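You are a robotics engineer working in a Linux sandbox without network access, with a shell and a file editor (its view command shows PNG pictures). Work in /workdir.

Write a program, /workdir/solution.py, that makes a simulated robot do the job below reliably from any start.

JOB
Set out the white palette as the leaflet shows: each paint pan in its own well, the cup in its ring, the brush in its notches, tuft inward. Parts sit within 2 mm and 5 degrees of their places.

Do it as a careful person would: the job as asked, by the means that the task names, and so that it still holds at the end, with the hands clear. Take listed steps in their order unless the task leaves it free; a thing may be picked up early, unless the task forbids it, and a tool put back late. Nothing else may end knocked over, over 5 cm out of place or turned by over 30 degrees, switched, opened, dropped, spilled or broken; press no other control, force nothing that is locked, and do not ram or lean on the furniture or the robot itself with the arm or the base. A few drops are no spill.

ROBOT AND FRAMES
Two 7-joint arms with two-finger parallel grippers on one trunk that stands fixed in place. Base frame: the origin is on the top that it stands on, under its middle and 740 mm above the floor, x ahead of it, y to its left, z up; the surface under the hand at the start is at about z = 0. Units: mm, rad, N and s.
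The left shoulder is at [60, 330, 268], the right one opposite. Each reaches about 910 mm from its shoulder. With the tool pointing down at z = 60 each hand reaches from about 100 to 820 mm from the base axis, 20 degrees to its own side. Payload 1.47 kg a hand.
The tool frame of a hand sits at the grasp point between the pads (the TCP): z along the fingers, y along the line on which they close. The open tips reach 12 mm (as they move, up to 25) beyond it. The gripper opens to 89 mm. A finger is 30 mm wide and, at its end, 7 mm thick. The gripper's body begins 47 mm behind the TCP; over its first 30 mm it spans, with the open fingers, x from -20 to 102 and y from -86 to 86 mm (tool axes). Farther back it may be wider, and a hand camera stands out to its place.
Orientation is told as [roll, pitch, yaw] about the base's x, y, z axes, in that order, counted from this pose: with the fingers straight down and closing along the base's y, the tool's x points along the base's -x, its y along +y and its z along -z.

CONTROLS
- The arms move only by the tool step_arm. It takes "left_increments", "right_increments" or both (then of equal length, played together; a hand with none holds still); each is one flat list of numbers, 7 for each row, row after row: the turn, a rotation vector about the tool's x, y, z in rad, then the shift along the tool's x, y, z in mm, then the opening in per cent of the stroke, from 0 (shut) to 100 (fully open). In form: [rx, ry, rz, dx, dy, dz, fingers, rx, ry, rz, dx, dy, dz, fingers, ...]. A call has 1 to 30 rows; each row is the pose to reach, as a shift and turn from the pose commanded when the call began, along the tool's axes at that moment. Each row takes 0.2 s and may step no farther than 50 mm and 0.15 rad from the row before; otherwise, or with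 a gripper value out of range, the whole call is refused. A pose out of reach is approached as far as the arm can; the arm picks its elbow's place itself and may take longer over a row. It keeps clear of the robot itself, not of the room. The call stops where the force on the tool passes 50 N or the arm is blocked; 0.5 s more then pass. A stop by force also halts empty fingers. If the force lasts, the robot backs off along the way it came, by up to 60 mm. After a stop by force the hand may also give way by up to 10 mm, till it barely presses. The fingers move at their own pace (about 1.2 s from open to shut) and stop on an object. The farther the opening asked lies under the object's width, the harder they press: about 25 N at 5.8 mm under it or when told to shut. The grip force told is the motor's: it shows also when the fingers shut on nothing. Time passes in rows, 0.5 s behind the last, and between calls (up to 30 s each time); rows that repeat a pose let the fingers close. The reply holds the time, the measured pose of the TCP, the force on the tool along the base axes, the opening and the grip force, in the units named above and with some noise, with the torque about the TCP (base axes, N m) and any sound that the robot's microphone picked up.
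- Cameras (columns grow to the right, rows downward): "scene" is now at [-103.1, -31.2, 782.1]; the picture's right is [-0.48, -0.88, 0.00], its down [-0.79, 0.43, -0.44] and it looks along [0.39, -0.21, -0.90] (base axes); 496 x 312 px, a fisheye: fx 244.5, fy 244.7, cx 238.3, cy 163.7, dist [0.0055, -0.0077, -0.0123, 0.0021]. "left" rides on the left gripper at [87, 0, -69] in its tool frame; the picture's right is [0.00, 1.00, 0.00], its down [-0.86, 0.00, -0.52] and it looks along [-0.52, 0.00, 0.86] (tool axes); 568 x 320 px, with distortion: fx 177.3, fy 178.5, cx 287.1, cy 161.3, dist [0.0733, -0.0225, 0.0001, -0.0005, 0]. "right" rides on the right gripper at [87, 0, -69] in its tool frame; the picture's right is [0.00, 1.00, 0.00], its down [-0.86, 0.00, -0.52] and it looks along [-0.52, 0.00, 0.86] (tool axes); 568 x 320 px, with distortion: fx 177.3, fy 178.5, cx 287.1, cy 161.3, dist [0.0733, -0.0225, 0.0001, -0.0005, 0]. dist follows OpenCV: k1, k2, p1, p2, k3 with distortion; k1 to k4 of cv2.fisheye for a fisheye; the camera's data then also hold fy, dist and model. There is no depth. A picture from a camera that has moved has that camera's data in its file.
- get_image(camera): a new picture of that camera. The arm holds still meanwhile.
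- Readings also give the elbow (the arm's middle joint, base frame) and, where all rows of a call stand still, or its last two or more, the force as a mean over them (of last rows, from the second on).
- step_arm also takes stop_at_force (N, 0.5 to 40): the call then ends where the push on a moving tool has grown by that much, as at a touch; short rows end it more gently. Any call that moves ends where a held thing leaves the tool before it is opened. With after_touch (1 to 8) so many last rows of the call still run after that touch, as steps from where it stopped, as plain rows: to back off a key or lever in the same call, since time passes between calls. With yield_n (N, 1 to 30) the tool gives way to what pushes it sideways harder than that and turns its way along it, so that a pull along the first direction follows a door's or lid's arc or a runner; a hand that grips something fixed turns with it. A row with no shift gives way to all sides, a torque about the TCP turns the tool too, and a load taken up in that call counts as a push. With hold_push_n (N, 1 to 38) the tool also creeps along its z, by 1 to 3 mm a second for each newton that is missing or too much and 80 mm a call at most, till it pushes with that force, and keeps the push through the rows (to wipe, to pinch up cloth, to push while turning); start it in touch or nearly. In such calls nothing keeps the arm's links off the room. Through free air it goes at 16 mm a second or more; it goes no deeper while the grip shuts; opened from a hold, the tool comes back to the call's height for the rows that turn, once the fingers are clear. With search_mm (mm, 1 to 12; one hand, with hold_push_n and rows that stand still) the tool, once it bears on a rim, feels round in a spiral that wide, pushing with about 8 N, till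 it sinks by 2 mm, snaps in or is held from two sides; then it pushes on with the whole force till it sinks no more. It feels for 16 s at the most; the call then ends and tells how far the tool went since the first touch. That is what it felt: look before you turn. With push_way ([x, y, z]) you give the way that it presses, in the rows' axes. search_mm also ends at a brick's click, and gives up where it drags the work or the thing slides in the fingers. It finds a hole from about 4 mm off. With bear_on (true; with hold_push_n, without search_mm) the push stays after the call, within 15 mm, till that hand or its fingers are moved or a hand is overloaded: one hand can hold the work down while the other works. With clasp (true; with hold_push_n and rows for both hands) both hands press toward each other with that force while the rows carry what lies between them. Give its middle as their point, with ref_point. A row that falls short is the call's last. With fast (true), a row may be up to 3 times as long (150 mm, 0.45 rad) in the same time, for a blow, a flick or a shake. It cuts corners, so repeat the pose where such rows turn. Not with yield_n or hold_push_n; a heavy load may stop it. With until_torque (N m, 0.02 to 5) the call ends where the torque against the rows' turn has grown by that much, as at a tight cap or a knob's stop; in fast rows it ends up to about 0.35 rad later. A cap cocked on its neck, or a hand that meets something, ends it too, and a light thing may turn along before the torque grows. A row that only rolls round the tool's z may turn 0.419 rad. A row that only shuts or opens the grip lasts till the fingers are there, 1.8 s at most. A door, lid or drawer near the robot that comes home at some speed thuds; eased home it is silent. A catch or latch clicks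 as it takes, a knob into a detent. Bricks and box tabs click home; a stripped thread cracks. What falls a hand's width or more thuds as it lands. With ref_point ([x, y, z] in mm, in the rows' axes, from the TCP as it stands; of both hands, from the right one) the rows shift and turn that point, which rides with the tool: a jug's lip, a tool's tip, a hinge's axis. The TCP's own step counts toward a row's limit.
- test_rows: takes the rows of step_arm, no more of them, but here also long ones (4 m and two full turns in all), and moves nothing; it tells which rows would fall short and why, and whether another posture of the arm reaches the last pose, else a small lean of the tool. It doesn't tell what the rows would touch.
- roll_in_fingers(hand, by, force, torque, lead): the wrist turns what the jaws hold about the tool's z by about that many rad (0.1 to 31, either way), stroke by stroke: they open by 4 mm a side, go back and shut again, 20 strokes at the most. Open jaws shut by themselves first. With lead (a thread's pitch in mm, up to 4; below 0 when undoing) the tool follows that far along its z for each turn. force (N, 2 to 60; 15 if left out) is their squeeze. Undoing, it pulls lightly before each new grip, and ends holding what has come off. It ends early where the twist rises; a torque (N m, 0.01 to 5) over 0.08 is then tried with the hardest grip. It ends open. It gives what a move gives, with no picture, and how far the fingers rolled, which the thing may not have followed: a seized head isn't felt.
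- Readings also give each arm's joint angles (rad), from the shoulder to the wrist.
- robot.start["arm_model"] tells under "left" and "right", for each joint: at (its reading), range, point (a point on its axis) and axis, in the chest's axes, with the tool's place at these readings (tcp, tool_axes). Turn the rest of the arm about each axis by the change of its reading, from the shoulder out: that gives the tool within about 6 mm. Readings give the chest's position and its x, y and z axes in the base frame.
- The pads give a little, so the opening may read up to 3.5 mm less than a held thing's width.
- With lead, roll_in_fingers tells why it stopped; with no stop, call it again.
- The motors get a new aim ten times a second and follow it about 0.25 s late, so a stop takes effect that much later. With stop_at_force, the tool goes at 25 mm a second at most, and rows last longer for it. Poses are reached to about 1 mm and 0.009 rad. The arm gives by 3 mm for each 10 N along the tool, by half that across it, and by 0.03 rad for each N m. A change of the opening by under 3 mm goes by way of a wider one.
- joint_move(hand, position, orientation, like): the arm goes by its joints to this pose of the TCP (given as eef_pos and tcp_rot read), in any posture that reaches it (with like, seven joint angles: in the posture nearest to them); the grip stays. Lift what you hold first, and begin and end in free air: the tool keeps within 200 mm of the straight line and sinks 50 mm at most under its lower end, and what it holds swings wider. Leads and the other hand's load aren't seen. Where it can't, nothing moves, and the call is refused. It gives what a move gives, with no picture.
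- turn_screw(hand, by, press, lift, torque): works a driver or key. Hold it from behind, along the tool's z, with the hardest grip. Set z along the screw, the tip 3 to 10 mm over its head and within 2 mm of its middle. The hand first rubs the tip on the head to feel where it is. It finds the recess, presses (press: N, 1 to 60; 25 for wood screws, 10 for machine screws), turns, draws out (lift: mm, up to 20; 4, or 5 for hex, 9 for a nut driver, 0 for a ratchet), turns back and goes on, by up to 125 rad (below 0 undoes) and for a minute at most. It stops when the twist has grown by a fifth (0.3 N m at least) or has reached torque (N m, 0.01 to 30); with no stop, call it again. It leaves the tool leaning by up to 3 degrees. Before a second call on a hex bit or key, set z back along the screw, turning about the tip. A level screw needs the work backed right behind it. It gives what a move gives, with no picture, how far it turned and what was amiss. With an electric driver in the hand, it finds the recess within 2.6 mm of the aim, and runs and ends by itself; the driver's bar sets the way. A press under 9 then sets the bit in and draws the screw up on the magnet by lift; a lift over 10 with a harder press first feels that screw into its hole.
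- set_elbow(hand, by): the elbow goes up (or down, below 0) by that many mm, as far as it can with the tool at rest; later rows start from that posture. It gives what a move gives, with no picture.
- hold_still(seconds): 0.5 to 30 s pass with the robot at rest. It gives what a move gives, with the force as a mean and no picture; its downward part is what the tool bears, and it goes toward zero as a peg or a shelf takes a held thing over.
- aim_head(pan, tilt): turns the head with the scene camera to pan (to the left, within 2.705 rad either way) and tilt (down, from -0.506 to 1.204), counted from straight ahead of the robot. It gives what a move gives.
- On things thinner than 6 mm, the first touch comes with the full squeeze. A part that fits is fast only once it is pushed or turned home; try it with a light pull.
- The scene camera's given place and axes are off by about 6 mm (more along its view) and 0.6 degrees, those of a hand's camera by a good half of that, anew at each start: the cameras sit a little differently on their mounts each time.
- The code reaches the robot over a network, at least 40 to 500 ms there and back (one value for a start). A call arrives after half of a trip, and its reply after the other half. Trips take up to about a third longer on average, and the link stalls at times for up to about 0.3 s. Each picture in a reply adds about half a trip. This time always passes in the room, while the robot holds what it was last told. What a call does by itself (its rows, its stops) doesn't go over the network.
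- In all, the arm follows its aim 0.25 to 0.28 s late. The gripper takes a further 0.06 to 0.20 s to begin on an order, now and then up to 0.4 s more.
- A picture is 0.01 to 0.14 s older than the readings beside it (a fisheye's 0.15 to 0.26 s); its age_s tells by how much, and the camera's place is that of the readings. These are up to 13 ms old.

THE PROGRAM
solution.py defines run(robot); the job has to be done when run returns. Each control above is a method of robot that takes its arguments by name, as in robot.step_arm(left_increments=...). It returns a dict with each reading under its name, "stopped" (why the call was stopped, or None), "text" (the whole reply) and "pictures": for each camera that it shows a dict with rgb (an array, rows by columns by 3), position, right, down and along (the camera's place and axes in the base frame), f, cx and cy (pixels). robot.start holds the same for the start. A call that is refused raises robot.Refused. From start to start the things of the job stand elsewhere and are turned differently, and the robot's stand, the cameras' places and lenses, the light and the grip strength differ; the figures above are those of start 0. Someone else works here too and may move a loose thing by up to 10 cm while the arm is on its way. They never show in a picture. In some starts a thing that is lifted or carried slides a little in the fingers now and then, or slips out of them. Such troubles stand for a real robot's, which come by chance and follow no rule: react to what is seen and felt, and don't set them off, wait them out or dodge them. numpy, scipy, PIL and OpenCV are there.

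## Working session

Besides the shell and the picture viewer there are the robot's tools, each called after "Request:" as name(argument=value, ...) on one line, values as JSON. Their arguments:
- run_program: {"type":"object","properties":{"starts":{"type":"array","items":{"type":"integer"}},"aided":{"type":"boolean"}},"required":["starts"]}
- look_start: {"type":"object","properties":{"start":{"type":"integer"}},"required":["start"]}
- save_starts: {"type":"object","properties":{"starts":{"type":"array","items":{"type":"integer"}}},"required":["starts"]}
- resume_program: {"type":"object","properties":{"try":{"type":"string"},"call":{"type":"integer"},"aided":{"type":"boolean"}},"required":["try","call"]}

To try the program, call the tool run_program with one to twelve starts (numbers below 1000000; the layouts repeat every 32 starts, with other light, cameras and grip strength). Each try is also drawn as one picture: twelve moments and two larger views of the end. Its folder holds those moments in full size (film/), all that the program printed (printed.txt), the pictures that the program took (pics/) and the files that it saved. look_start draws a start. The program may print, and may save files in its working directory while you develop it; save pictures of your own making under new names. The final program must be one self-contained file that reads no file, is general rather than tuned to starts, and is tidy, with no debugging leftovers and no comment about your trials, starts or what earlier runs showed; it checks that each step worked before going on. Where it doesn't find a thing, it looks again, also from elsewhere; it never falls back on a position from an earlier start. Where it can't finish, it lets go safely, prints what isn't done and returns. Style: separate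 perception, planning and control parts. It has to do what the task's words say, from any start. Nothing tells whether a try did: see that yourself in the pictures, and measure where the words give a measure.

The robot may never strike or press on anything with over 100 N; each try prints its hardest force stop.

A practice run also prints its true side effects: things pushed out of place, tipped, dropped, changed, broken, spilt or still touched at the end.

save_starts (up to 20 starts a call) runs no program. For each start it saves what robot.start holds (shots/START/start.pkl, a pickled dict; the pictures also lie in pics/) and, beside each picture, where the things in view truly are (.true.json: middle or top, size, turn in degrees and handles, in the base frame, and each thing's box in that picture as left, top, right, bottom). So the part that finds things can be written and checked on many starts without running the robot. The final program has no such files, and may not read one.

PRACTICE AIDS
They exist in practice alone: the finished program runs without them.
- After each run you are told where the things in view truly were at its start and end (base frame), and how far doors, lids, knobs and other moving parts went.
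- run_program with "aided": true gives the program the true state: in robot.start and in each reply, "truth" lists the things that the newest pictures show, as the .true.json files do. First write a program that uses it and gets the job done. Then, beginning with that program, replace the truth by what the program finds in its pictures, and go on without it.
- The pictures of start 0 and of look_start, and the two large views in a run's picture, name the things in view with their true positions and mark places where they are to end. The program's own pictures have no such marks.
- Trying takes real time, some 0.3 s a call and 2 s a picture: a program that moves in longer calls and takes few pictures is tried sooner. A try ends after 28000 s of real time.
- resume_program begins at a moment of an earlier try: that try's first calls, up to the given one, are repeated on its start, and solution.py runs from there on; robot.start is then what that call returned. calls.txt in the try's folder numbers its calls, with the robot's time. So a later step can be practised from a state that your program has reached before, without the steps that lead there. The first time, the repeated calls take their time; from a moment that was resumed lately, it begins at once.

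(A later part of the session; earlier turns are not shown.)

```bash
cd /workdir; ls; ls runs; wc -l src/*.py; cat src/p0_job.py
```

```text
ba0.py
ba1.py
ba2.py
base_explore.py
cam.py
col0.py
dump.py
leaf.py
lib.py
logm.py
mont.py
pics
runs
shots
solution.py
sph.py
src
start0
t_det.py
t_pal.py
v
x0.pkl
002_start1
003_start0
004_start0
005_start0
006_start0
007_start0
  144 src/p0_job.py
  287 src/p1_see.py
  118 src/p2_palette.py
  549 total
"""Sets out the watercolour palette as its leaflet shows.

Lengths are in mm and poses are 4x4 matrices. Joint angles are in rad, other angles in degrees.
"""
import functools
import itertools
from dataclasses import dataclass, field

import cv2
import numpy as np
from numpy.linalg import inv, norm
from scipy import ndimage, optimize, special
from scipy.spatial.transform import Rotation


# ======================================================================================
# Geometry and the job
# ======================================================================================

def pose(x=0.0, y=0.0, z=0.0, yaw=0.0, pitch=0.0):
    matrix = np.eye(4)
    matrix[:3, :3] = Rotation.from_euler("ZY", [yaw, pitch], degrees=True).as_matrix()
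    matrix[:3, 3] = x, y, z
    return matrix


def twist(shift, turn):
    """The pose made of a shift and a rotation vector in rad."""
    matrix = np.eye(4)
    matrix[:3, :3] = Rotation.from_rotvec(turn).as_matrix()
    matrix[:3, 3] = shift
    return matrix


def carry(frame, points):
    return np.asarray(points, float) @ frame[:3, :3].T + frame[:3, 3]


def raised(frame, height):
    return pose(z=height) @ frame


def yaw_of(frame):
    return np.degrees(np.arctan2(frame[1, 0], frame[0, 0]))


def tilt_of(frame):
    return np.degrees(np.arccos(np.clip(frame[2, 2], -1, 1)))


def apart(a, b):
    """Level distance between two poses."""
    return norm(a[:2, 3] - b[:2, 3])


def unit(vectors):
    return vectors / (norm(vectors, axis=-1, keepdims=True) + 1e-12)


def box(length, width, low, high, x=0.0, y=0.0):
    return np.array([(x + i * length / 2, y + j * width / 2, z)
                     for z in (low, high) for i in (-1, 1) for j in (-1, 1)])


def drum(radius, *heights, count=28):
    angles = np.arange(count) * 2 * np.pi / count
    return np.array([(radius * np.cos(a), radius * np.sin(a), z) for z in heights for a in angles])


def spindle(*sections):
    """Points on a round body along x, from its (x, radius) sections."""
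    return np.vstack([drum(radius, x, count=12)[:, [2, 0, 1]] for x, radius in sections])


@dataclass(eq=False)
class Kind:
    """The shape of a sort of part and the ways to hold it, in the part's own frame."""
    layers: list        # convex patches of one colour each, in the order in which they are drawn
    outline: np.ndarray  # the room that it takes where it lies
    balls: np.ndarray   # spheres (x, y, z, radius) that cover it
    grips: list         # (yaw of the tool, width between the pads)
    alike: list         # yaws that leave the part as it was
    grip_x: float       # where along x it is held
    tips: float         # height of the fingertips in a grip
    top: float
    lying: float        # height of its origin when it lies on a flat surface
    sink: float         # depth of its seat in the palette
    shading: float      # how far brightness counts beside hue when it is matched to a picture


PAN = Kind(layers=[box(19, 30, 0, 10.5), box(19, 30, 10.5, 10.5), box(16.6, 27.6, 10.5, 11)],
           outline=box(19, 30, 0, 11), balls=np.array([[0, -6, 5, 14], [0, 6, 5, 14]]),
           grips=[(90, 19), (270, 19), (0, 30), (180, 30)], alike=[0, 180],
           grip_x=0, tips=5, top=10.5, lying=0, sink=4, shading=1.0)
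CUP = Kind(layers=[drum(20, 0, 34), drum(20, 34), drum(17.8, 34)],
           outline=drum(20, 0, 34), balls=np.array([[0, 0, 17, 26]]),
           grips=[(yaw, 40) for yaw in range(0, 360, 30)], alike=list(range(0, 360, 30)),
           grip_x=0, tips=14, top=34, lying=0, sink=8, shading=0.4)
BRUSH = Kind(layers=[spindle((56, 3.2), (64, 3.8), (79.5, 0.4)),
                     spindle((-79.5, 2.2), (-62.5, 4.5), (36, 4.5)), spindle((36, 4.5), (56, 3.3))],
             outline=box(159, 28, -15, 5), balls=np.array([[x, 0, 0, 8] for x in range(-75, 76, 15)]),
             grips=[(0, 9), (180, 9)], alike=[0],
             grip_x=-12, tips=-7, top=4.5, lying=4.5, sink=6.5, shading=0.15)

# Colours in a picture that is balanced on the table; the paints stand in the leaflet's order.
TABLE_COLOUR = np.array([82.0, 104.0, 94.0])
WHITE = np.array([215.0, 220.0, 222.0])
PAINTS = {"yellow": (217, 197, 54), "orange": (222, 108, 56), "red": (189, 62, 64),
          "pink": (220, 122, 168), "purple": (114, 76, 168), "blue": (64, 80, 176),
          "teal": (63, 164, 179), "green": (80, 147, 83), "beige": (200, 172, 126),
          "brown": (97, 65, 55), "grey": (130, 137, 148), "black": (58, 59, 62)}

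# The palette's frame lies under its middle, with x toward the ring and y toward the notches.
PLATE_LENGTH, PLATE_WIDTH, PLATE_TOP = 270.0, 150.0, 16.0
WELL_SIZE = (20.3, 31.3)
MIXING_WELL = (93.0, 50.0, 66.0, 33.0)
PALETTE_BODY = [box(PLATE_LENGTH, PLATE_WIDTH, 0, PLATE_TOP),
                box(8, 22, 0, 30, -90, 52), box(8, 22, 0, 30, -20, 52),
                drum(25, 0, 24) + [103, -25, 0]]
PLACES = {name: pose(-112 + 33 * (i % 6), -50 * (i // 6), 12) for i, name in enumerate(PAINTS)}
PLACES.update(cup=pose(103, -25, 16), brush=pose(-43, 52, 28))
KINDS = {**dict.fromkeys(PAINTS, PAN), "cup": CUP, "brush": BRUSH}

HANDS = ("left", "right")
CAMERA_MOUNT = np.array([87.0, 0.0, -69.0])
CAMERA_SLANT = 31.1
TOOL_DOWN = np.diag([-1.0, 1.0, -1.0, 1.0])
STROKE = 89.0


def tip_depth(opening):
    """How far the fingertips reach beyond the TCP."""
    return np.interp(opening, [0, 8, 20, 30, 36, 45, 62, 89],
                     [24.6, 25.1, 25.3, 24.9, 24.6, 23.7, 20.8, 12.2])


def misplacement(kind, found, wanted):
    """Distance and angle from a part's pose to the nearest pose that is like the wanted one."""
    offset = inv(wanted) @ found
    period = 360 / len(kind.alike)
    yaw = 0 if kind is CUP else abs((yaw_of(offset) + period / 2) % period - period / 2)
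    return norm(offset[:3, 3]), max(yaw, tilt_of(offset))
```

```bash
cd /workdir; cat src/p1_see.py
```

```text
# ======================================================================================
# Perception
# ======================================================================================

# A lens holds a camera's corrections: shift, turn, share of the focal length, centre.
LENS_SPREAD = np.array([3, 3, 7, 0.007, 0.007, 0.007, 0.01, 2, 2])


def finger_blocks(opening):
    """Convex blocks that cover both fingers, in the tool's frame."""
    inner, tip = opening / 2, tip_depth(opening)
    blocks = [box(30, 8, tip - 20, tip, y=inner + 4), box(32, 13, tip - 62, tip - 18, y=inner + 6.5),
              np.vstack([box(38, 16, tip - 62, tip - 44, y=inner + 11), box(38, 56, -88, -78, y=inner / 2 + 34)])]
    return blocks + [block * [1, -1, 1] for block in blocks]


class View:
    """A picture with its camera; for a hand's camera also the tool's pose and opening."""

    def __init__(self, picture, lens=None, tool=None, opening=None):
        self.picture = picture
        self.rgb = picture["rgb"].astype(np.float32)
        self.axes = np.array([picture["right"], picture["down"], picture["along"]])
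        self.origin = np.array(picture["position"])
        self.lens = np.zeros(len(LENS_SPREAD)) if lens is None else lens
        self.tool = tool
        self.hidden = np.zeros(self.rgb.shape[:2], bool)
        if tool is not None:
            self.hidden = self.cover([carry(tool, block) for block in finger_blocks(opening)], 2)
            self.hidden[-20:] = True

    def rays(self, points, lens=None):
        """Points in the camera's frame."""
        lens = self.lens if lens is None else lens
        local = (np.asarray(points, float) - self.origin) @ self.axes.T - lens[:3]
        return local @ Rotation.from_rotvec(lens[3:6]).as_matrix()

    def optics(self, lens=None):
        lens = self.lens if lens is None else lens
        picture = self.picture
        return (np.array([picture["f"], picture["fy"]]) * (1 + lens[6]),
                np.array([picture["cx"], picture["cy"]]) + lens[7:9])

    def project(self, points, lens=None):
        """Pixels of points; those behind the camera land far outside the picture."""
        ray, k = self.rays(points, lens), self.picture["dist"]
        if self.picture["model"] == "fisheye":
            angle = np.arctan2(norm(ray[..., :2], axis=-1, keepdims=True), ray[..., 2:])
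            flat = unit(ray[..., :2]) * angle * np.polyval([*k[3::-1], 1], np.minimum(angle, 1.3) ** 2)
        else:
            flat = ray[..., :2] / np.maximum(ray[..., 2:], 1.0)
            square = np.minimum((flat ** 2).sum(-1, keepdims=True), 3.2)
            skew = np.array([k[3], k[2]])
            flat = flat * (np.polyval([k[4], k[1], k[0], 1], square) + 2 * (flat @ skew)[..., None]) + square * skew
        focal, centre = self.optics(lens)
        return flat * focal + centre

    def straighten(self, pixels):
        """Where a pinhole camera would show these pixels of a hand's camera."""
        focal, centre = self.optics()
        flat = ((pixels - centre) / focal)[:, None]
        return cv2.undistortPoints(flat, np.eye(3), np.asarray(self.picture["dist"], float))[:, 0] * focal[0]

    def pinhole(self, points):
        ray = self.rays(points)
        return ray[:, :2] / np.maximum(ray[:, 2:], 1.0) * self.optics()[0][0]

    def cover(self, bodies, margin=0):
        """Mask of the pixels that convex bodies cover."""
        mask = np.zeros(self.rgb.shape[:2], np.uint8)
        for body in bodies:
            corners = np.clip(self.project(body), -3000, 3000).round().astype(np.int32)
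            cv2.fillConvexPoly(mask, cv2.convexHull(corners), 1)
        return cv2.dilate(mask, cv2.getStructuringElement(cv2.MORPH_ELLIPSE, (2 * margin + 1,) * 2)) > 0

    def sample(self, image, points):
        """An image's values at a grid of points; zero outside the picture."""
        pixels = np.clip(self.project(points), -9, 9999).astype(np.float32)
        return cv2.remap(image.astype(np.float32), pixels[..., 0], pixels[..., 1], cv2.INTER_LINEAR)

    def shows(self, points):
        return self.sample(~self.hidden, np.reshape(points, (1, -1, 3)))[0] > 0.99

    def range_to(self, frame):
        return norm(frame[:3, 3] - self.origin)

    def table(self):
        """Mask of the bare green table."""
        level = np.log(cv2.GaussianBlur(self.rgb, (0, 0), 1.0) + 4)
        green = level[..., 1] - (level[..., 0] + level[..., 2]) / 2
        warmth = level[..., 0] - level[..., 2]
        mask = (green > 0.085) & (green < 0.27) & (level[..., 1] > np.log(26)) & ~self.hidden
        return mask & (abs(warmth - np.median(warmth[mask])) < 0.13) if mask.any() else mask

    def balanced(self):
        """The picture with its colour cast and exposure taken out by the table's colour."""
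        return self.rgb * TABLE_COLOUR / np.median(self.rgb[self.table], axis=0) if self.table.any() else self.rgb

    def spline(self):
        return ndimage.spline_filter(self.rgb.mean(axis=2, dtype=float))


class Grid:
    """A level grid of points over the table: rows along x, columns along y."""

    def __init__(self, low, high, cell):
        self.low, self.cell = np.array(low, float), cell
        self.xy = np.stack(np.meshgrid(*[np.arange(a, b, cell) for a, b in zip(low, high)], indexing="ij"), -1)
        self.shape = self.xy.shape[:2]

    def at(self, height):
        return np.dstack([self.xy, np.full(self.shape, height)])

    def footprint(self, body, margin=0.0):
        mask = np.zeros(self.shape, np.uint8)
        corners = cv2.convexHull(((body[:, :2] - self.low) / self.cell)[:, ::-1].round().astype(np.int32))
        cv2.fillConvexPoly(mask, corners, 1)
        cv2.polylines(mask, [corners], True, 1, 1 + 2 * round(margin / self.cell))
        return mask > 0


# ---- Parts ---------------------------------------------------------------------------

ON_SURFACE = (8, 8, 0, 0, 0, 25)
AT_ANY_HEIGHT = (8, 8, 10, 0, 0, 25)
ANYHOW = (8, 8, 10, 10, 10, 25)


@dataclass
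class Fit:
    pose: np.ndarray
    colours: np.ndarray     # of the kind's layers, in the last view
    score: float            # share of the patch's contrast that the shape explains


def weigh(kind, differences):
    return differences - (1 - kind.shading) * differences.mean(axis=1, keepdims=True)


class Patch:
    """The pixels of a view on and around a part, and the background behind it."""

    def __init__(self, view, kind, frame, blur, band, masked):
        self.view = view
        bodies = [carry(frame, layer) for layer in kind.layers]
        usable = ~(view.hidden | view.cover(masked, 1))
        body = view.cover(bodies, band - 1)
        rows, columns = np.nonzero(view.cover(bodies, band) & usable)
        image = cv2.GaussianBlur(view.balanced, (0, 0), blur) if blur else view.balanced
        outside = (usable & ~body).astype(np.float32)
        spread = cv2.GaussianBlur(np.dstack([image * outside[..., None], outside]), (0, 0), 3)[rows, columns]
        self.seen = image[rows, columns]
        self.background = (spread[:, :3] + 1e-3 * TABLE_COLOUR) / (spread[:, 3:] + 1e-3)
        self.size = len(rows)
        self.pixels = view.straighten(np.c_[columns, rows].astype(float)) if self.size else None

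    def match(self, kind, frame, softness):
        """Draws the part with the colours that fit best; gives what is left over, and the colours."""
        shares = np.ones((self.size, 1))
        for layer in kind.layers:
            corners = self.view.pinhole(carry(frame, layer))
            corners = corners[cv2.convexHull(corners.astype(np.float32), returnPoints=False)[:, 0]]
            inward = unit(np.roll(corners, -1, axis=0) - corners) @ [[0, 1], [-1, 0]]
            depth = (self.pixels @ inward.T - (corners * inward).sum(1)).min(axis=1, keepdims=True)
            covered = special.ndtr(depth / softness)
            shares = np.hstack([shares * (1 - covered), covered])
        wanted = self.seen - shares[:, :1] * self.background
        colours = np.linalg.solve(shares.T @ shares + 0.02 * np.eye(shares.shape[1]), shares.T @ wanted)
        return weigh(kind, wanted - shares @ colours), colours[1:]


def fit_part(kind, views, guess, spread=ON_SURFACE, axes=None, masked=(), rough=True):
    """Moves a part's pose until its drawing matches the views; None if they don't show it.

    spread tells how far it may shift along and turn about the axes (its own, unless given).
    """
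    spread = np.array(spread, float)
    spread[5] *= kind is not CUP
    free = np.flatnonzero(spread)
    pivot = guess.copy()
    pivot[:3, :3] = (guess if axes is None else axes)[:3, :3]
    pivot[:3, 3] = carry(guess, [0, 0, kind.top])
    hold = inv(pivot) @ guess

    def placed(x):
        change = np.zeros(6)
        change[free] = x[:-1]
        return pivot @ twist(change[:3], np.radians(change[3:])) @ hold

    def errors(x):
        frame = placed(x)
        left = [patch.match(kind, frame, np.hypot(x[-1], blur))[0].ravel() / 12 for patch in patches]
        return np.concatenate(left + [x[:-1] / spread[free], [(x[-1] - 0.9) * 4]])

    x = np.r_[np.zeros(len(free)), 0.9]
    for blur, band in [(2.0, 7), (0.8, 4), (0, 3)][0 if rough else 1:]:
        patches = [Patch(view, kind, placed(x), blur, band, masked) for view in views]
        patches = [patch for patch in patches if patch.size > 40]
        if not patches:
            return None
        slopes = lambda x: optimize.approx_fprime(x, errors, 0.02)
        x = optimize.least_squares(errors, x, slopes, loss="soft_l1", ftol=1e-3, max_nfev=12).x
    matches = [patch.match(kind, placed(x), abs(x[-1])) for patch in patches]
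    left = sum((rest ** 2).sum() for rest, _ in matches)
    contrast = sum((weigh(kind, patch.seen - patch.background) ** 2).sum() for patch in patches)
    return Fit(placed(x), matches[-1][1], 1 - left / contrast)


def tone(rgb):
    """Lightness, warmth and greenness of colours, scaled so that distances tell paints apart."""
    red, green, blue = np.moveaxis(np.log(np.maximum(rgb, 0) + 15), -1, 0)
    return np.stack([(red + green + blue) / 4, red - blue, 2 * green - red - blue], -1).astype(np.float32)


PAINT_TONES = tone(np.array(list(PAINTS.values())))


def blobs(grid, mask, least_area):
    """Centre, direction, length and width of each connected region of a mask."""
    labels, _ = ndimage.label(mask)
    for label, window in enumerate(ndimage.find_objects(labels), 1):
        cells = grid.xy[window][labels[window] == label]
        if len(cells) * grid.cell ** 2 >= least_area:
            centre = cells.mean(axis=0)
            _, sizes, (along, _) = np.linalg.svd(cells - centre, full_matrices=False)
            yield centre, along, *(sizes * np.sqrt(12 / len(cells)))


def suggest_pans(view, grid, height):
    """Poses of patches that have a paint's colour and about its size."""
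    points = grid.at(height + PAN.top)
    tones = tone(view.sample(cv2.GaussianBlur(view.balanced, (0, 0), 0.6), points))
    references = np.vstack([PAINT_TONES, tone(np.array([TABLE_COLOUR * 0.6, TABLE_COLOUR, TABLE_COLOUR * 1.5, WHITE]))])
    nearest = np.argmin([((tones - reference) ** 2).sum(-1) for reference in references], axis=0)
    nearest[view.sample(~view.hidden, points) < 0.99] = -1
    found = []
    for index in range(len(PAINTS)):
        mask = ndimage.binary_opening(nearest == index, np.ones((4, 4)))
        found += [pose(*centre, height, np.degrees(np.arctan2(along[1], along[0])) + 90)
                  for centre, along, length, width in blobs(grid, mask, 150) if 16 < length < 48 and width < 36]
    return found


def suggest_cups(view, grid, height):
    """Poses of blue rings as wide as the cup's rim."""
    tones = tone(view.sample(view.balanced, grid.at(height + CUP.top)))
    blue = np.clip(-tones[..., 1] - 0.15, 0, 0.25)
    radius = norm(np.indices((25, 25)) - 12, axis=0) * grid.cell
    rim, inside = (radius > 17) & (radius < 21), radius < 13
    score = cv2.filter2D(blue, -1, (rim / rim.sum() - inside / inside.sum()).astype(np.float32))
    peaks = (score == ndimage.maximum_filter(score, 21)) & (score > 0.06)
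    return [pose(*xy, height) for xy in grid.xy[peaks][np.argsort(-score[peaks])[:3]]]


def suggest_brushes(view, grid, height):
    """Poses of slim red bars as long as the handle, each way round."""
    tones = tone(view.sample(view.balanced, grid.at(height)))
    mask = (tones[..., 2] < -0.3) & (tones[..., 1] > 0.15)
    return [pose(*(centre + 21 * way), height, np.degrees(np.arctan2(way[1], way[0])))
            for centre, along, length, width in blobs(grid, mask, 450) if 85 < length < 150 and width < 20
            for way in (along, -along)]


SUGGEST = {PAN: suggest_pans, CUP: suggest_cups, BRUSH: suggest_brushes}


def is_convincing(kind, fit):
    """Whether a fitted shape has the colours of its kind."""
    if fit is None or fit.score < 0.6:
        return False
    if kind is PAN:
        _, rim, paint = fit.colours
        distances = norm(PAINT_TONES - tone(paint), axis=1)
        colourless = list(PAINTS)[distances.argmin()] in ("grey", "black")
        if colourless and (rim.min() < paint.max() + 25 or norm(tone(paint)[1:]) > 0.22):
            return False
        return 70 < rim.min() and rim.max() < 380 and np.ptp(rim) < 0.3 * rim.max() and distances.min() < 0.55
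    if kind is CUP:
        _, rim, inside = tone(fit.colours)
        return rim[1] < -0.25 and rim[1] < inside[1] - 0.15 and abs(inside[2]) < 0.2
    _, handle, ferrule = tone(fit.colours)
    return handle[2] < -0.3 and ferrule[1] > 0.2 and ferrule[2] > -0.05
```

```bash
cd /workdir; cat src/p2_palette.py; cat lib.py; cat base_explore.py
```

```text
# ---- The palette ---------------------------------------------------------------------

def palette_edges():
    """Points on the plate's outline and on the rims of its wells, the way to their dark side, and their names."""
    rectangles = {"outline": (0, 0, PLATE_LENGTH, PLATE_WIDTH), "mixing well": MIXING_WELL,
                  **{name: (*PLACES[name][:2, 3], *WELL_SIZE) for name in PAINTS}}
    points, normals, names = [], [], []
    for name, (x, y, *size) in rectangles.items():
        for axis, sign in itertools.product((0, 1), (-1, 1)):
            across, along = np.eye(3)[axis] * sign, np.eye(3)[1 - axis]
            for share in np.linspace(-0.5, 0.5, round(size[1 - axis] / 5) + 1)[1:-1]:
                points.append([x, y, PLATE_TOP] + across * size[axis] / 2 + along * share * size[1 - axis])
                normals.append(across if name == "outline" else -across)
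                names.append(name)
    return np.array(points), np.array(normals), np.array(names)


EDGE_POINTS, EDGE_NORMALS, EDGE_NAMES = palette_edges()
ON_OUTLINE = EDGE_NAMES == "outline"


@dataclass
class PaletteFit:
    pose: np.ndarray
    lens: np.ndarray
    outline: float      # share of the outline in view that lies on an edge, in the worst view
    wells: float        # the same for the wells
    doubt: float        # how far the edges leave the pose open, in mm

    @property
    def holds(self):
        return self.outline > 0.6 and self.wells > 0.45


def find_edges(view, frame, lens, reach, covered):
    """Searches across the palette's edges for the step from bright to dark.

    Gives the edge points in view, and for each the step's pixel, its direction and whether there is one.
    """
    points, normals = carry(frame, EDGE_POINTS), EDGE_NORMALS @ frame[:3, :3].T
    pixels = view.project(points, lens)
    along = unit(view.project(points + 0.1 * np.cross([0, 0, 1], normals), lens) - pixels)
    across = along @ [[0, 1], [-1, 0]]
    across *= np.sign(((view.project(points + 0.1 * normals, lens) - pixels) * across).sum(1, keepdims=True))
    steps = np.arange(-reach - 2, reach + 2.01, 0.25)
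    lines = pixels[:, None] + steps[:, None] * across[:, None]
    blocked = ndimage.map_coordinates((view.hidden | covered).astype(np.uint8), lines.T[::-1], order=0, cval=1)
    towards = unit(view.origin - points)
    side_shows = ON_OUTLINE & ((towards * normals).sum(1) > 0)
    chosen = np.flatnonzero(~blocked.any(axis=0) & ~side_shows & (towards[:, 2] > 0.35))
    strips = lines[chosen, :, None] + np.array([[-1], [0], [1]]) * along[chosen, None, None]
    profiles = ndimage.map_coordinates(view.spline, strips.T[::-1], mode="nearest", prefilter=False).mean(axis=0).T
    fall = -4 * ndimage.gaussian_filter1d(profiles, 1.5, axis=1, order=1)
    peak = fall[:, 8:-8].argmax(axis=1) + 8
    before, top, after = (fall[np.arange(len(chosen)), peak + i] for i in (-1, 0, 1))
    offsets = steps[peak] + 0.125 * (before - after) / (before - 2 * top + after - 1e-9)
    found = (top > np.where(ON_OUTLINE[chosen], 8, 2.5)) & (top >= before) & (top >= after)
    return chosen, pixels[chosen] + offsets[:, None] * across[chosen], across[chosen], found


def fit_palette(views, guess, covering, reaches=(3, 2, 1.5), free_lens=False):
    """Moves the palette's pose, and the views' common lens if it is free, until its edges match.

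    covering(view, pose) gives the bodies that hide edges in a view.
    """
    spread = np.r_[10, 10, 0.1, LENS_SPREAD if free_lens else []]
    x = np.r_[0, 0, 0, views[0].lens if free_lens else []]

    def state(x):
        return guess @ pose(x[0], x[1], 0, np.degrees(x[2])), x[3:] if free_lens else None

    def misses(x):
        frame, lens = state(x)
        return [((view.project(carry(frame, EDGE_POINTS[chosen]), lens) - pixels) * across).sum(1)
                for view, (chosen, pixels, across, _) in zip(views, edges)]

    for reach in reaches:
        frame, lens = state(x)
        edges = [find_edges(view, frame, lens, reach, view.cover(covering(view, frame), 1)) for view in views]
        found = np.concatenate([edge[3] for edge in edges])
        if found.sum() < 15:
            return PaletteFit(guess, views[0].lens, 0, 0, np.inf)
        slopes = optimize.approx_fprime(x, lambda x: np.concatenate(misses(x)), spread * 1e-3) * spread
        miss, step = np.concatenate(misses(x)), np.zeros(len(x))
        for _ in range(12):
            weights = found / (0.3 ** 2 + ((miss + slopes @ step) * 1.5 / reach) ** 2)
            normal = slopes.T @ (weights[:, None] * slopes) + np.eye(len(x))
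            step = -np.linalg.solve(normal, slopes.T @ (weights * miss) + x / spread)
        x = x + step * spread
    shares = []
    for miss, (chosen, _, _, found) in zip(misses(x), edges):
        hit = found & (abs(miss) < 0.9)
        shares.append([(hit[group].sum() + 2) / (group.sum() + 2)
                       for group in (ON_OUTLINE[chosen], ~ON_OUTLINE[chosen])])
    frame, lens = state(x)
    return PaletteFit(frame, lens, *np.min(shares, axis=0), 10 * np.sqrt(np.diag(inv(normal))[:2].max()))


def suggest_palettes(view, grid):
    """Poses of white rectangles of the plate's size with table around them, the likeliest first."""
    points = grid.at(PLATE_TOP)
    colours = view.sample(view.balanced * ~view.hidden[..., None], points)
    white = (colours.min(-1) > 125) & (np.ptp(colours, axis=-1) < 0.16 * colours.max(-1))
    contrast = white.astype(np.float32) - view.sample(view.table, points)
    half = round(180 / grid.cell)
    offsets = (np.indices((2 * half + 1,) * 2).transpose(1, 2, 0) - half) * grid.cell
    yaws, scores = np.arange(0, 180, 3), []
    for yaw in yaws:
        depth = (np.array([PLATE_LENGTH, PLATE_WIDTH]) / 2 - abs(offsets @ pose(yaw=yaw)[:2, :2])).min(-1)
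        kernel = np.tanh(depth / 3) * np.where(depth > 0, 0.3 + np.exp(-abs(depth) / 12), depth > -22)
        scores.append(cv2.filter2D(contrast, -1, (kernel / abs(kernel).sum()).astype(np.float32),
                                   borderType=cv2.BORDER_CONSTANT))
    best = np.max(scores, axis=0)
    peaks = (best == ndimage.maximum_filter(best, 25)) & (best > 0.35)
    found = zip(best[peaks], grid.xy[peaks], yaws[np.argmax(scores, axis=0)[peaks]])
    return [pose(*xy, 0, yaw) for _, xy, yaw in sorted(found, key=lambda peak: -peak[0])[:2]]


import glob,os
_d=os.path.dirname(os.path.abspath(__file__))
exec(compile(''.join(open(f).read() for f in sorted(glob.glob(_d+'/src/p*.py'))),'sol','exec'))
import pickle,json,time,sys
np.set_printoptions(precision=2,suppress=True,linewidth=170)
def tool_of(r,h):
    T=np.eye(4);T[:3,:3]=Rotation.from_euler('xyz',r[h+'_tcp_rot']).as_matrix();T[:3,3]=r[h+'_eef_pos'];return T@TOOL_DOWN
def logview(l,lens=None):
    h=l['cam'];return View(l['pic'],lens,tool_of(l['last'],h),l['last'][h+'_gripper_width'])
def startviews(s):
    d=pickle.load(open(f'{_d}/shots/{s}/start.pkl','rb'));th={}
    for f in glob.glob(f'{_d}/shots/{s}/pics/*.true.json'):
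        for t in json.load(open(f))['things']: th[t['name']]=t
    return d,{c:View(d['pictures'][c],None,*((tool_of(d,c),d[c+'_gripper_width']) if c!='scene' else ())) for c in d['pictures']},th
def sheet(ims,cols,out='v/a.png'):
    ims=list(ims)
    while len(ims)%cols: ims.append(ims[0]*0)
    cv2.imwrite(out,np.vstack([np.hstack(ims[i:i+cols]) for i in range(0,len(ims),cols)]))
def bgr(v,s=1): return cv2.resize(np.ascontiguousarray(v.picture['rgb'][...,::-1]),None,fx=s,fy=s,interpolation=cv2.INTER_CUBIC)
def draw(im,v,bodies,s=1,col=(0,255,255)):
    for b in bodies:
        uv=np.clip((v.project(b)+.5)*s-.5,-3000,3000);cv2.polylines(im,[cv2.convexHull(np.int32(uv*16))],True,col,1,cv2.LINE_AA,4)
import numpy as np, pickle, os, sys, time
from scipy.spatial.transform import Rotation as Rot
R0=np.diag([-1.,1,-1])
def rpy2R(r): return Rot.from_euler('xyz',r).as_matrix()@R0
def R2rpy(R): return Rot.from_matrix(R@R0).as_euler('xyz')
def Rd(yaw=0,tilt=0,roll=0):
    return Rot.from_euler('z',yaw,degrees=True).as_matrix()@Rot.from_euler('y',tilt,degrees=True).as_matrix()@Rot.from_euler('x',roll,degrees=True).as_matrix()@R0
class X:
    def __init__(s,robot):
        s.r=robot; s.last=robot.start; s.n=0; s.log=[]
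        s.cmd={h:s.pose(h) for h in('left','right')}
        s.op={'left':100,'right':100}
        s.truth={}
        s.upd(robot.start)
    def upd(s,r):
        if 'left_eef_pos' in r: s.last=r
        tr=r.get('truth')
        if tr:
            if isinstance(tr,dict): tr=tr.get('things',tr)
            for t in tr: s.truth[t['name']]=t
    def pose(s,h): return np.array(s.last[h+'_eef_pos']),rpy2R(s.last[h+'_tcp_rot'])
    def move(s,h,p=None,R=None,op=None,step=45,rstep=.14,hold=0,**kw):
        p0,Ra=s.cmd[h]
        p=p0 if p is None else np.array(p,float); R=Ra if R is None else R
        if op is not None: s.op[h]=op
        rv=Rot.from_matrix(Ra.T@R).as_rotvec(); d=Ra.T@(p-p0)
        n=int(max(1,np.ceil(np.linalg.norm(d)/step),np.ceil(np.linalg.norm(rv)/rstep)))
        if n+hold>30:
            s.move(h,(p+p0)/2,Ra@Rot.from_rotvec(rv/2).as_matrix(),op,step,rstep,**kw)
            return s.move(h,p,R,op,step,rstep,hold,**kw)
        rows=[]
        for i in list(range(1,n+1))+[n]*hold: rows+=list(rv*i/n)+list(d*i/n)+[s.op[h]]
        r=s.r.step_arm(**{h+'_increments':[float(x) for x in rows]},**kw); s.upd(r)
        s.cmd[h]=(p,R)
        pm,Rm=s.pose(h)
        print(h,'->',p.round(1),'err',(pm-p).round(1),Rot.from_matrix(Rm@R.T).as_rotvec().round(3),'F',r[h+'_ft_force'],'w',r[h+'_gripper_width'],r[h+'_grip_force'],'q',r[h+'_joint angles'],'t',r['clock'],(r['stopped'] or '')[:70])
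        if r['stopped'] or np.linalg.norm(pm-p)>5: s.cmd[h]=(pm,Rm)
        return r
    def jm(s,h,p,R,like=None):
        kw={} if like is None else dict(like=like)
        r=s.r.joint_move(hand=h,position=[float(x) for x in p],orientation=[float(x) for x in R2rpy(R)],**kw); s.upd(r)
        s.cmd[h]=(np.array(p,float),R); print('jm',r['text'].replace('\n',' | ')); return r
    def pic(s,c,tag=''):
        r=s.r.get_image(camera=c); s.upd(r)
        s.log.append(dict(tag=tag,cam=c,pic=r['pictures'][c],last={k:v for k,v in s.last.items() if k!='pictures'},truth=dict(s.truth)))
        pickle.dump(s.log,open('log.pkl','wb'))
        return r
def lookat(target,dist,yaw,elev):
    """tool pose whose camera looks at target from dist; elev=90 straight down"""
    R=Rd(yaw,elev-58.86)
    along=R@np.array([-.517,0,.856])
    return np.array(target,float)-along*dist-R@np.array([87,0,-69.]),R

def test(x,h,poses):
    p0,Ra=x.cmd[h]; rows=[]
    for p,R in poses: rows+=list(Rot.from_matrix(Ra.T@R).as_rotvec())+list(Ra.T@(np.array(p)-p0))+[40]
    return x.r.test_rows(**{h+'_increments':[float(v) for v in rows]})['text']
B={'left':np.array([60,330,0.]),'right':np.array([60,-330,0.])}
def cyl(h,r,az,z): return B[h]+[r*np.cos(np.radians(az)),r*np.sin(np.radians(az)),z]
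def rod(a,t):
    K=np.array([[0,-a[2],a[1]],[a[2],0,-a[0]],[-a[1],a[0],0]]);return np.eye(3)+np.sin(t)*K+(1-np.cos(t))*K@K
def fk(m,q):
    R=np.eye(3);t=np.array([0,0,268.]);P=[];A=[]
    for a,p,q0,qq in zip(m['axis'],m['point'],m['at'],q):
        a=np.array(a)/np.linalg.norm(a);P.append(R@p+t);A.append(R@a)
        Q=rod(a,qq-q0);t=t+R@(p-Q@p);R=R@Q
    return np.array(P),np.array(A),R@m['tcp']+t,R@np.array(m['tool_axes']).T
def ik(m,h,p,R,j3=0):
    sg=-1 if h=='left' else 1
    w=p-247*R[:,2]-B[h];az=np.arctan2(w[1],w[0]);yaw=np.arctan2(-R[1,0],-R[0,0])
    q=np.array([sg*az,0.1,0,2.2,0,.85,sg*((az-yaw)%(2*np.pi)-np.pi)])
    for jj in np.linspace(0,j3,5):
      q[0]-=jj-q[2];q[2]=jj
      for it in range(30):
        P,A,t,Rt=fk(m,q);J=np.vstack([np.cross(A,t-P).T,A.T*200]);J[:,2]=0
        e=np.r_[p-t,200*Rot.from_matrix(R@Rt.T).as_rotvec()]
        d=J.T@np.linalg.solve(J@J.T+np.eye(6)*10,e);q+=d*min(1,.4/abs(d).max())
        if np.linalg.norm(e)<.01:break
    return q
def Jm(x,h,p,R,j3=0):
    M=x.r.start['arm_model'];p=np.array(p,float);q=ik(M[h],h,p,R,j3)
    r=x.r.joint_move(hand=h,position=list(map(float,p)),orientation=list(map(float,R2rpy(R))),like=list(map(float,q)))
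    x.upd(r);x.cmd[h]=(p,R);print('JM',h,p.round(),np.round(r[h+'_joint angles'],2),r['clock'],r['stopped'],r[h+'_gripper_width']);return r
def tipd(w): return np.interp(w,[0,8,19.7,29.8,35.9,44.9,62.2,88.6],[24.6,25.1,25.3,24.9,24.6,23.7,20.8,12.3])
def gpose(c,zt,yaw,tilt,w):
    R=Rd(yaw,tilt)
    if tilt==0: return np.array([c[0],c[1],zt+tipd(w)]),R
    s=-np.sign(R[2,0]);low=R@np.array([15*s,0,tipd(w)]);d=R[:,0]*s;d[2]=0;d/=np.linalg.norm(d)
    return np.array([c[0],c[1],zt-.7])+3.4*d-low,R
```

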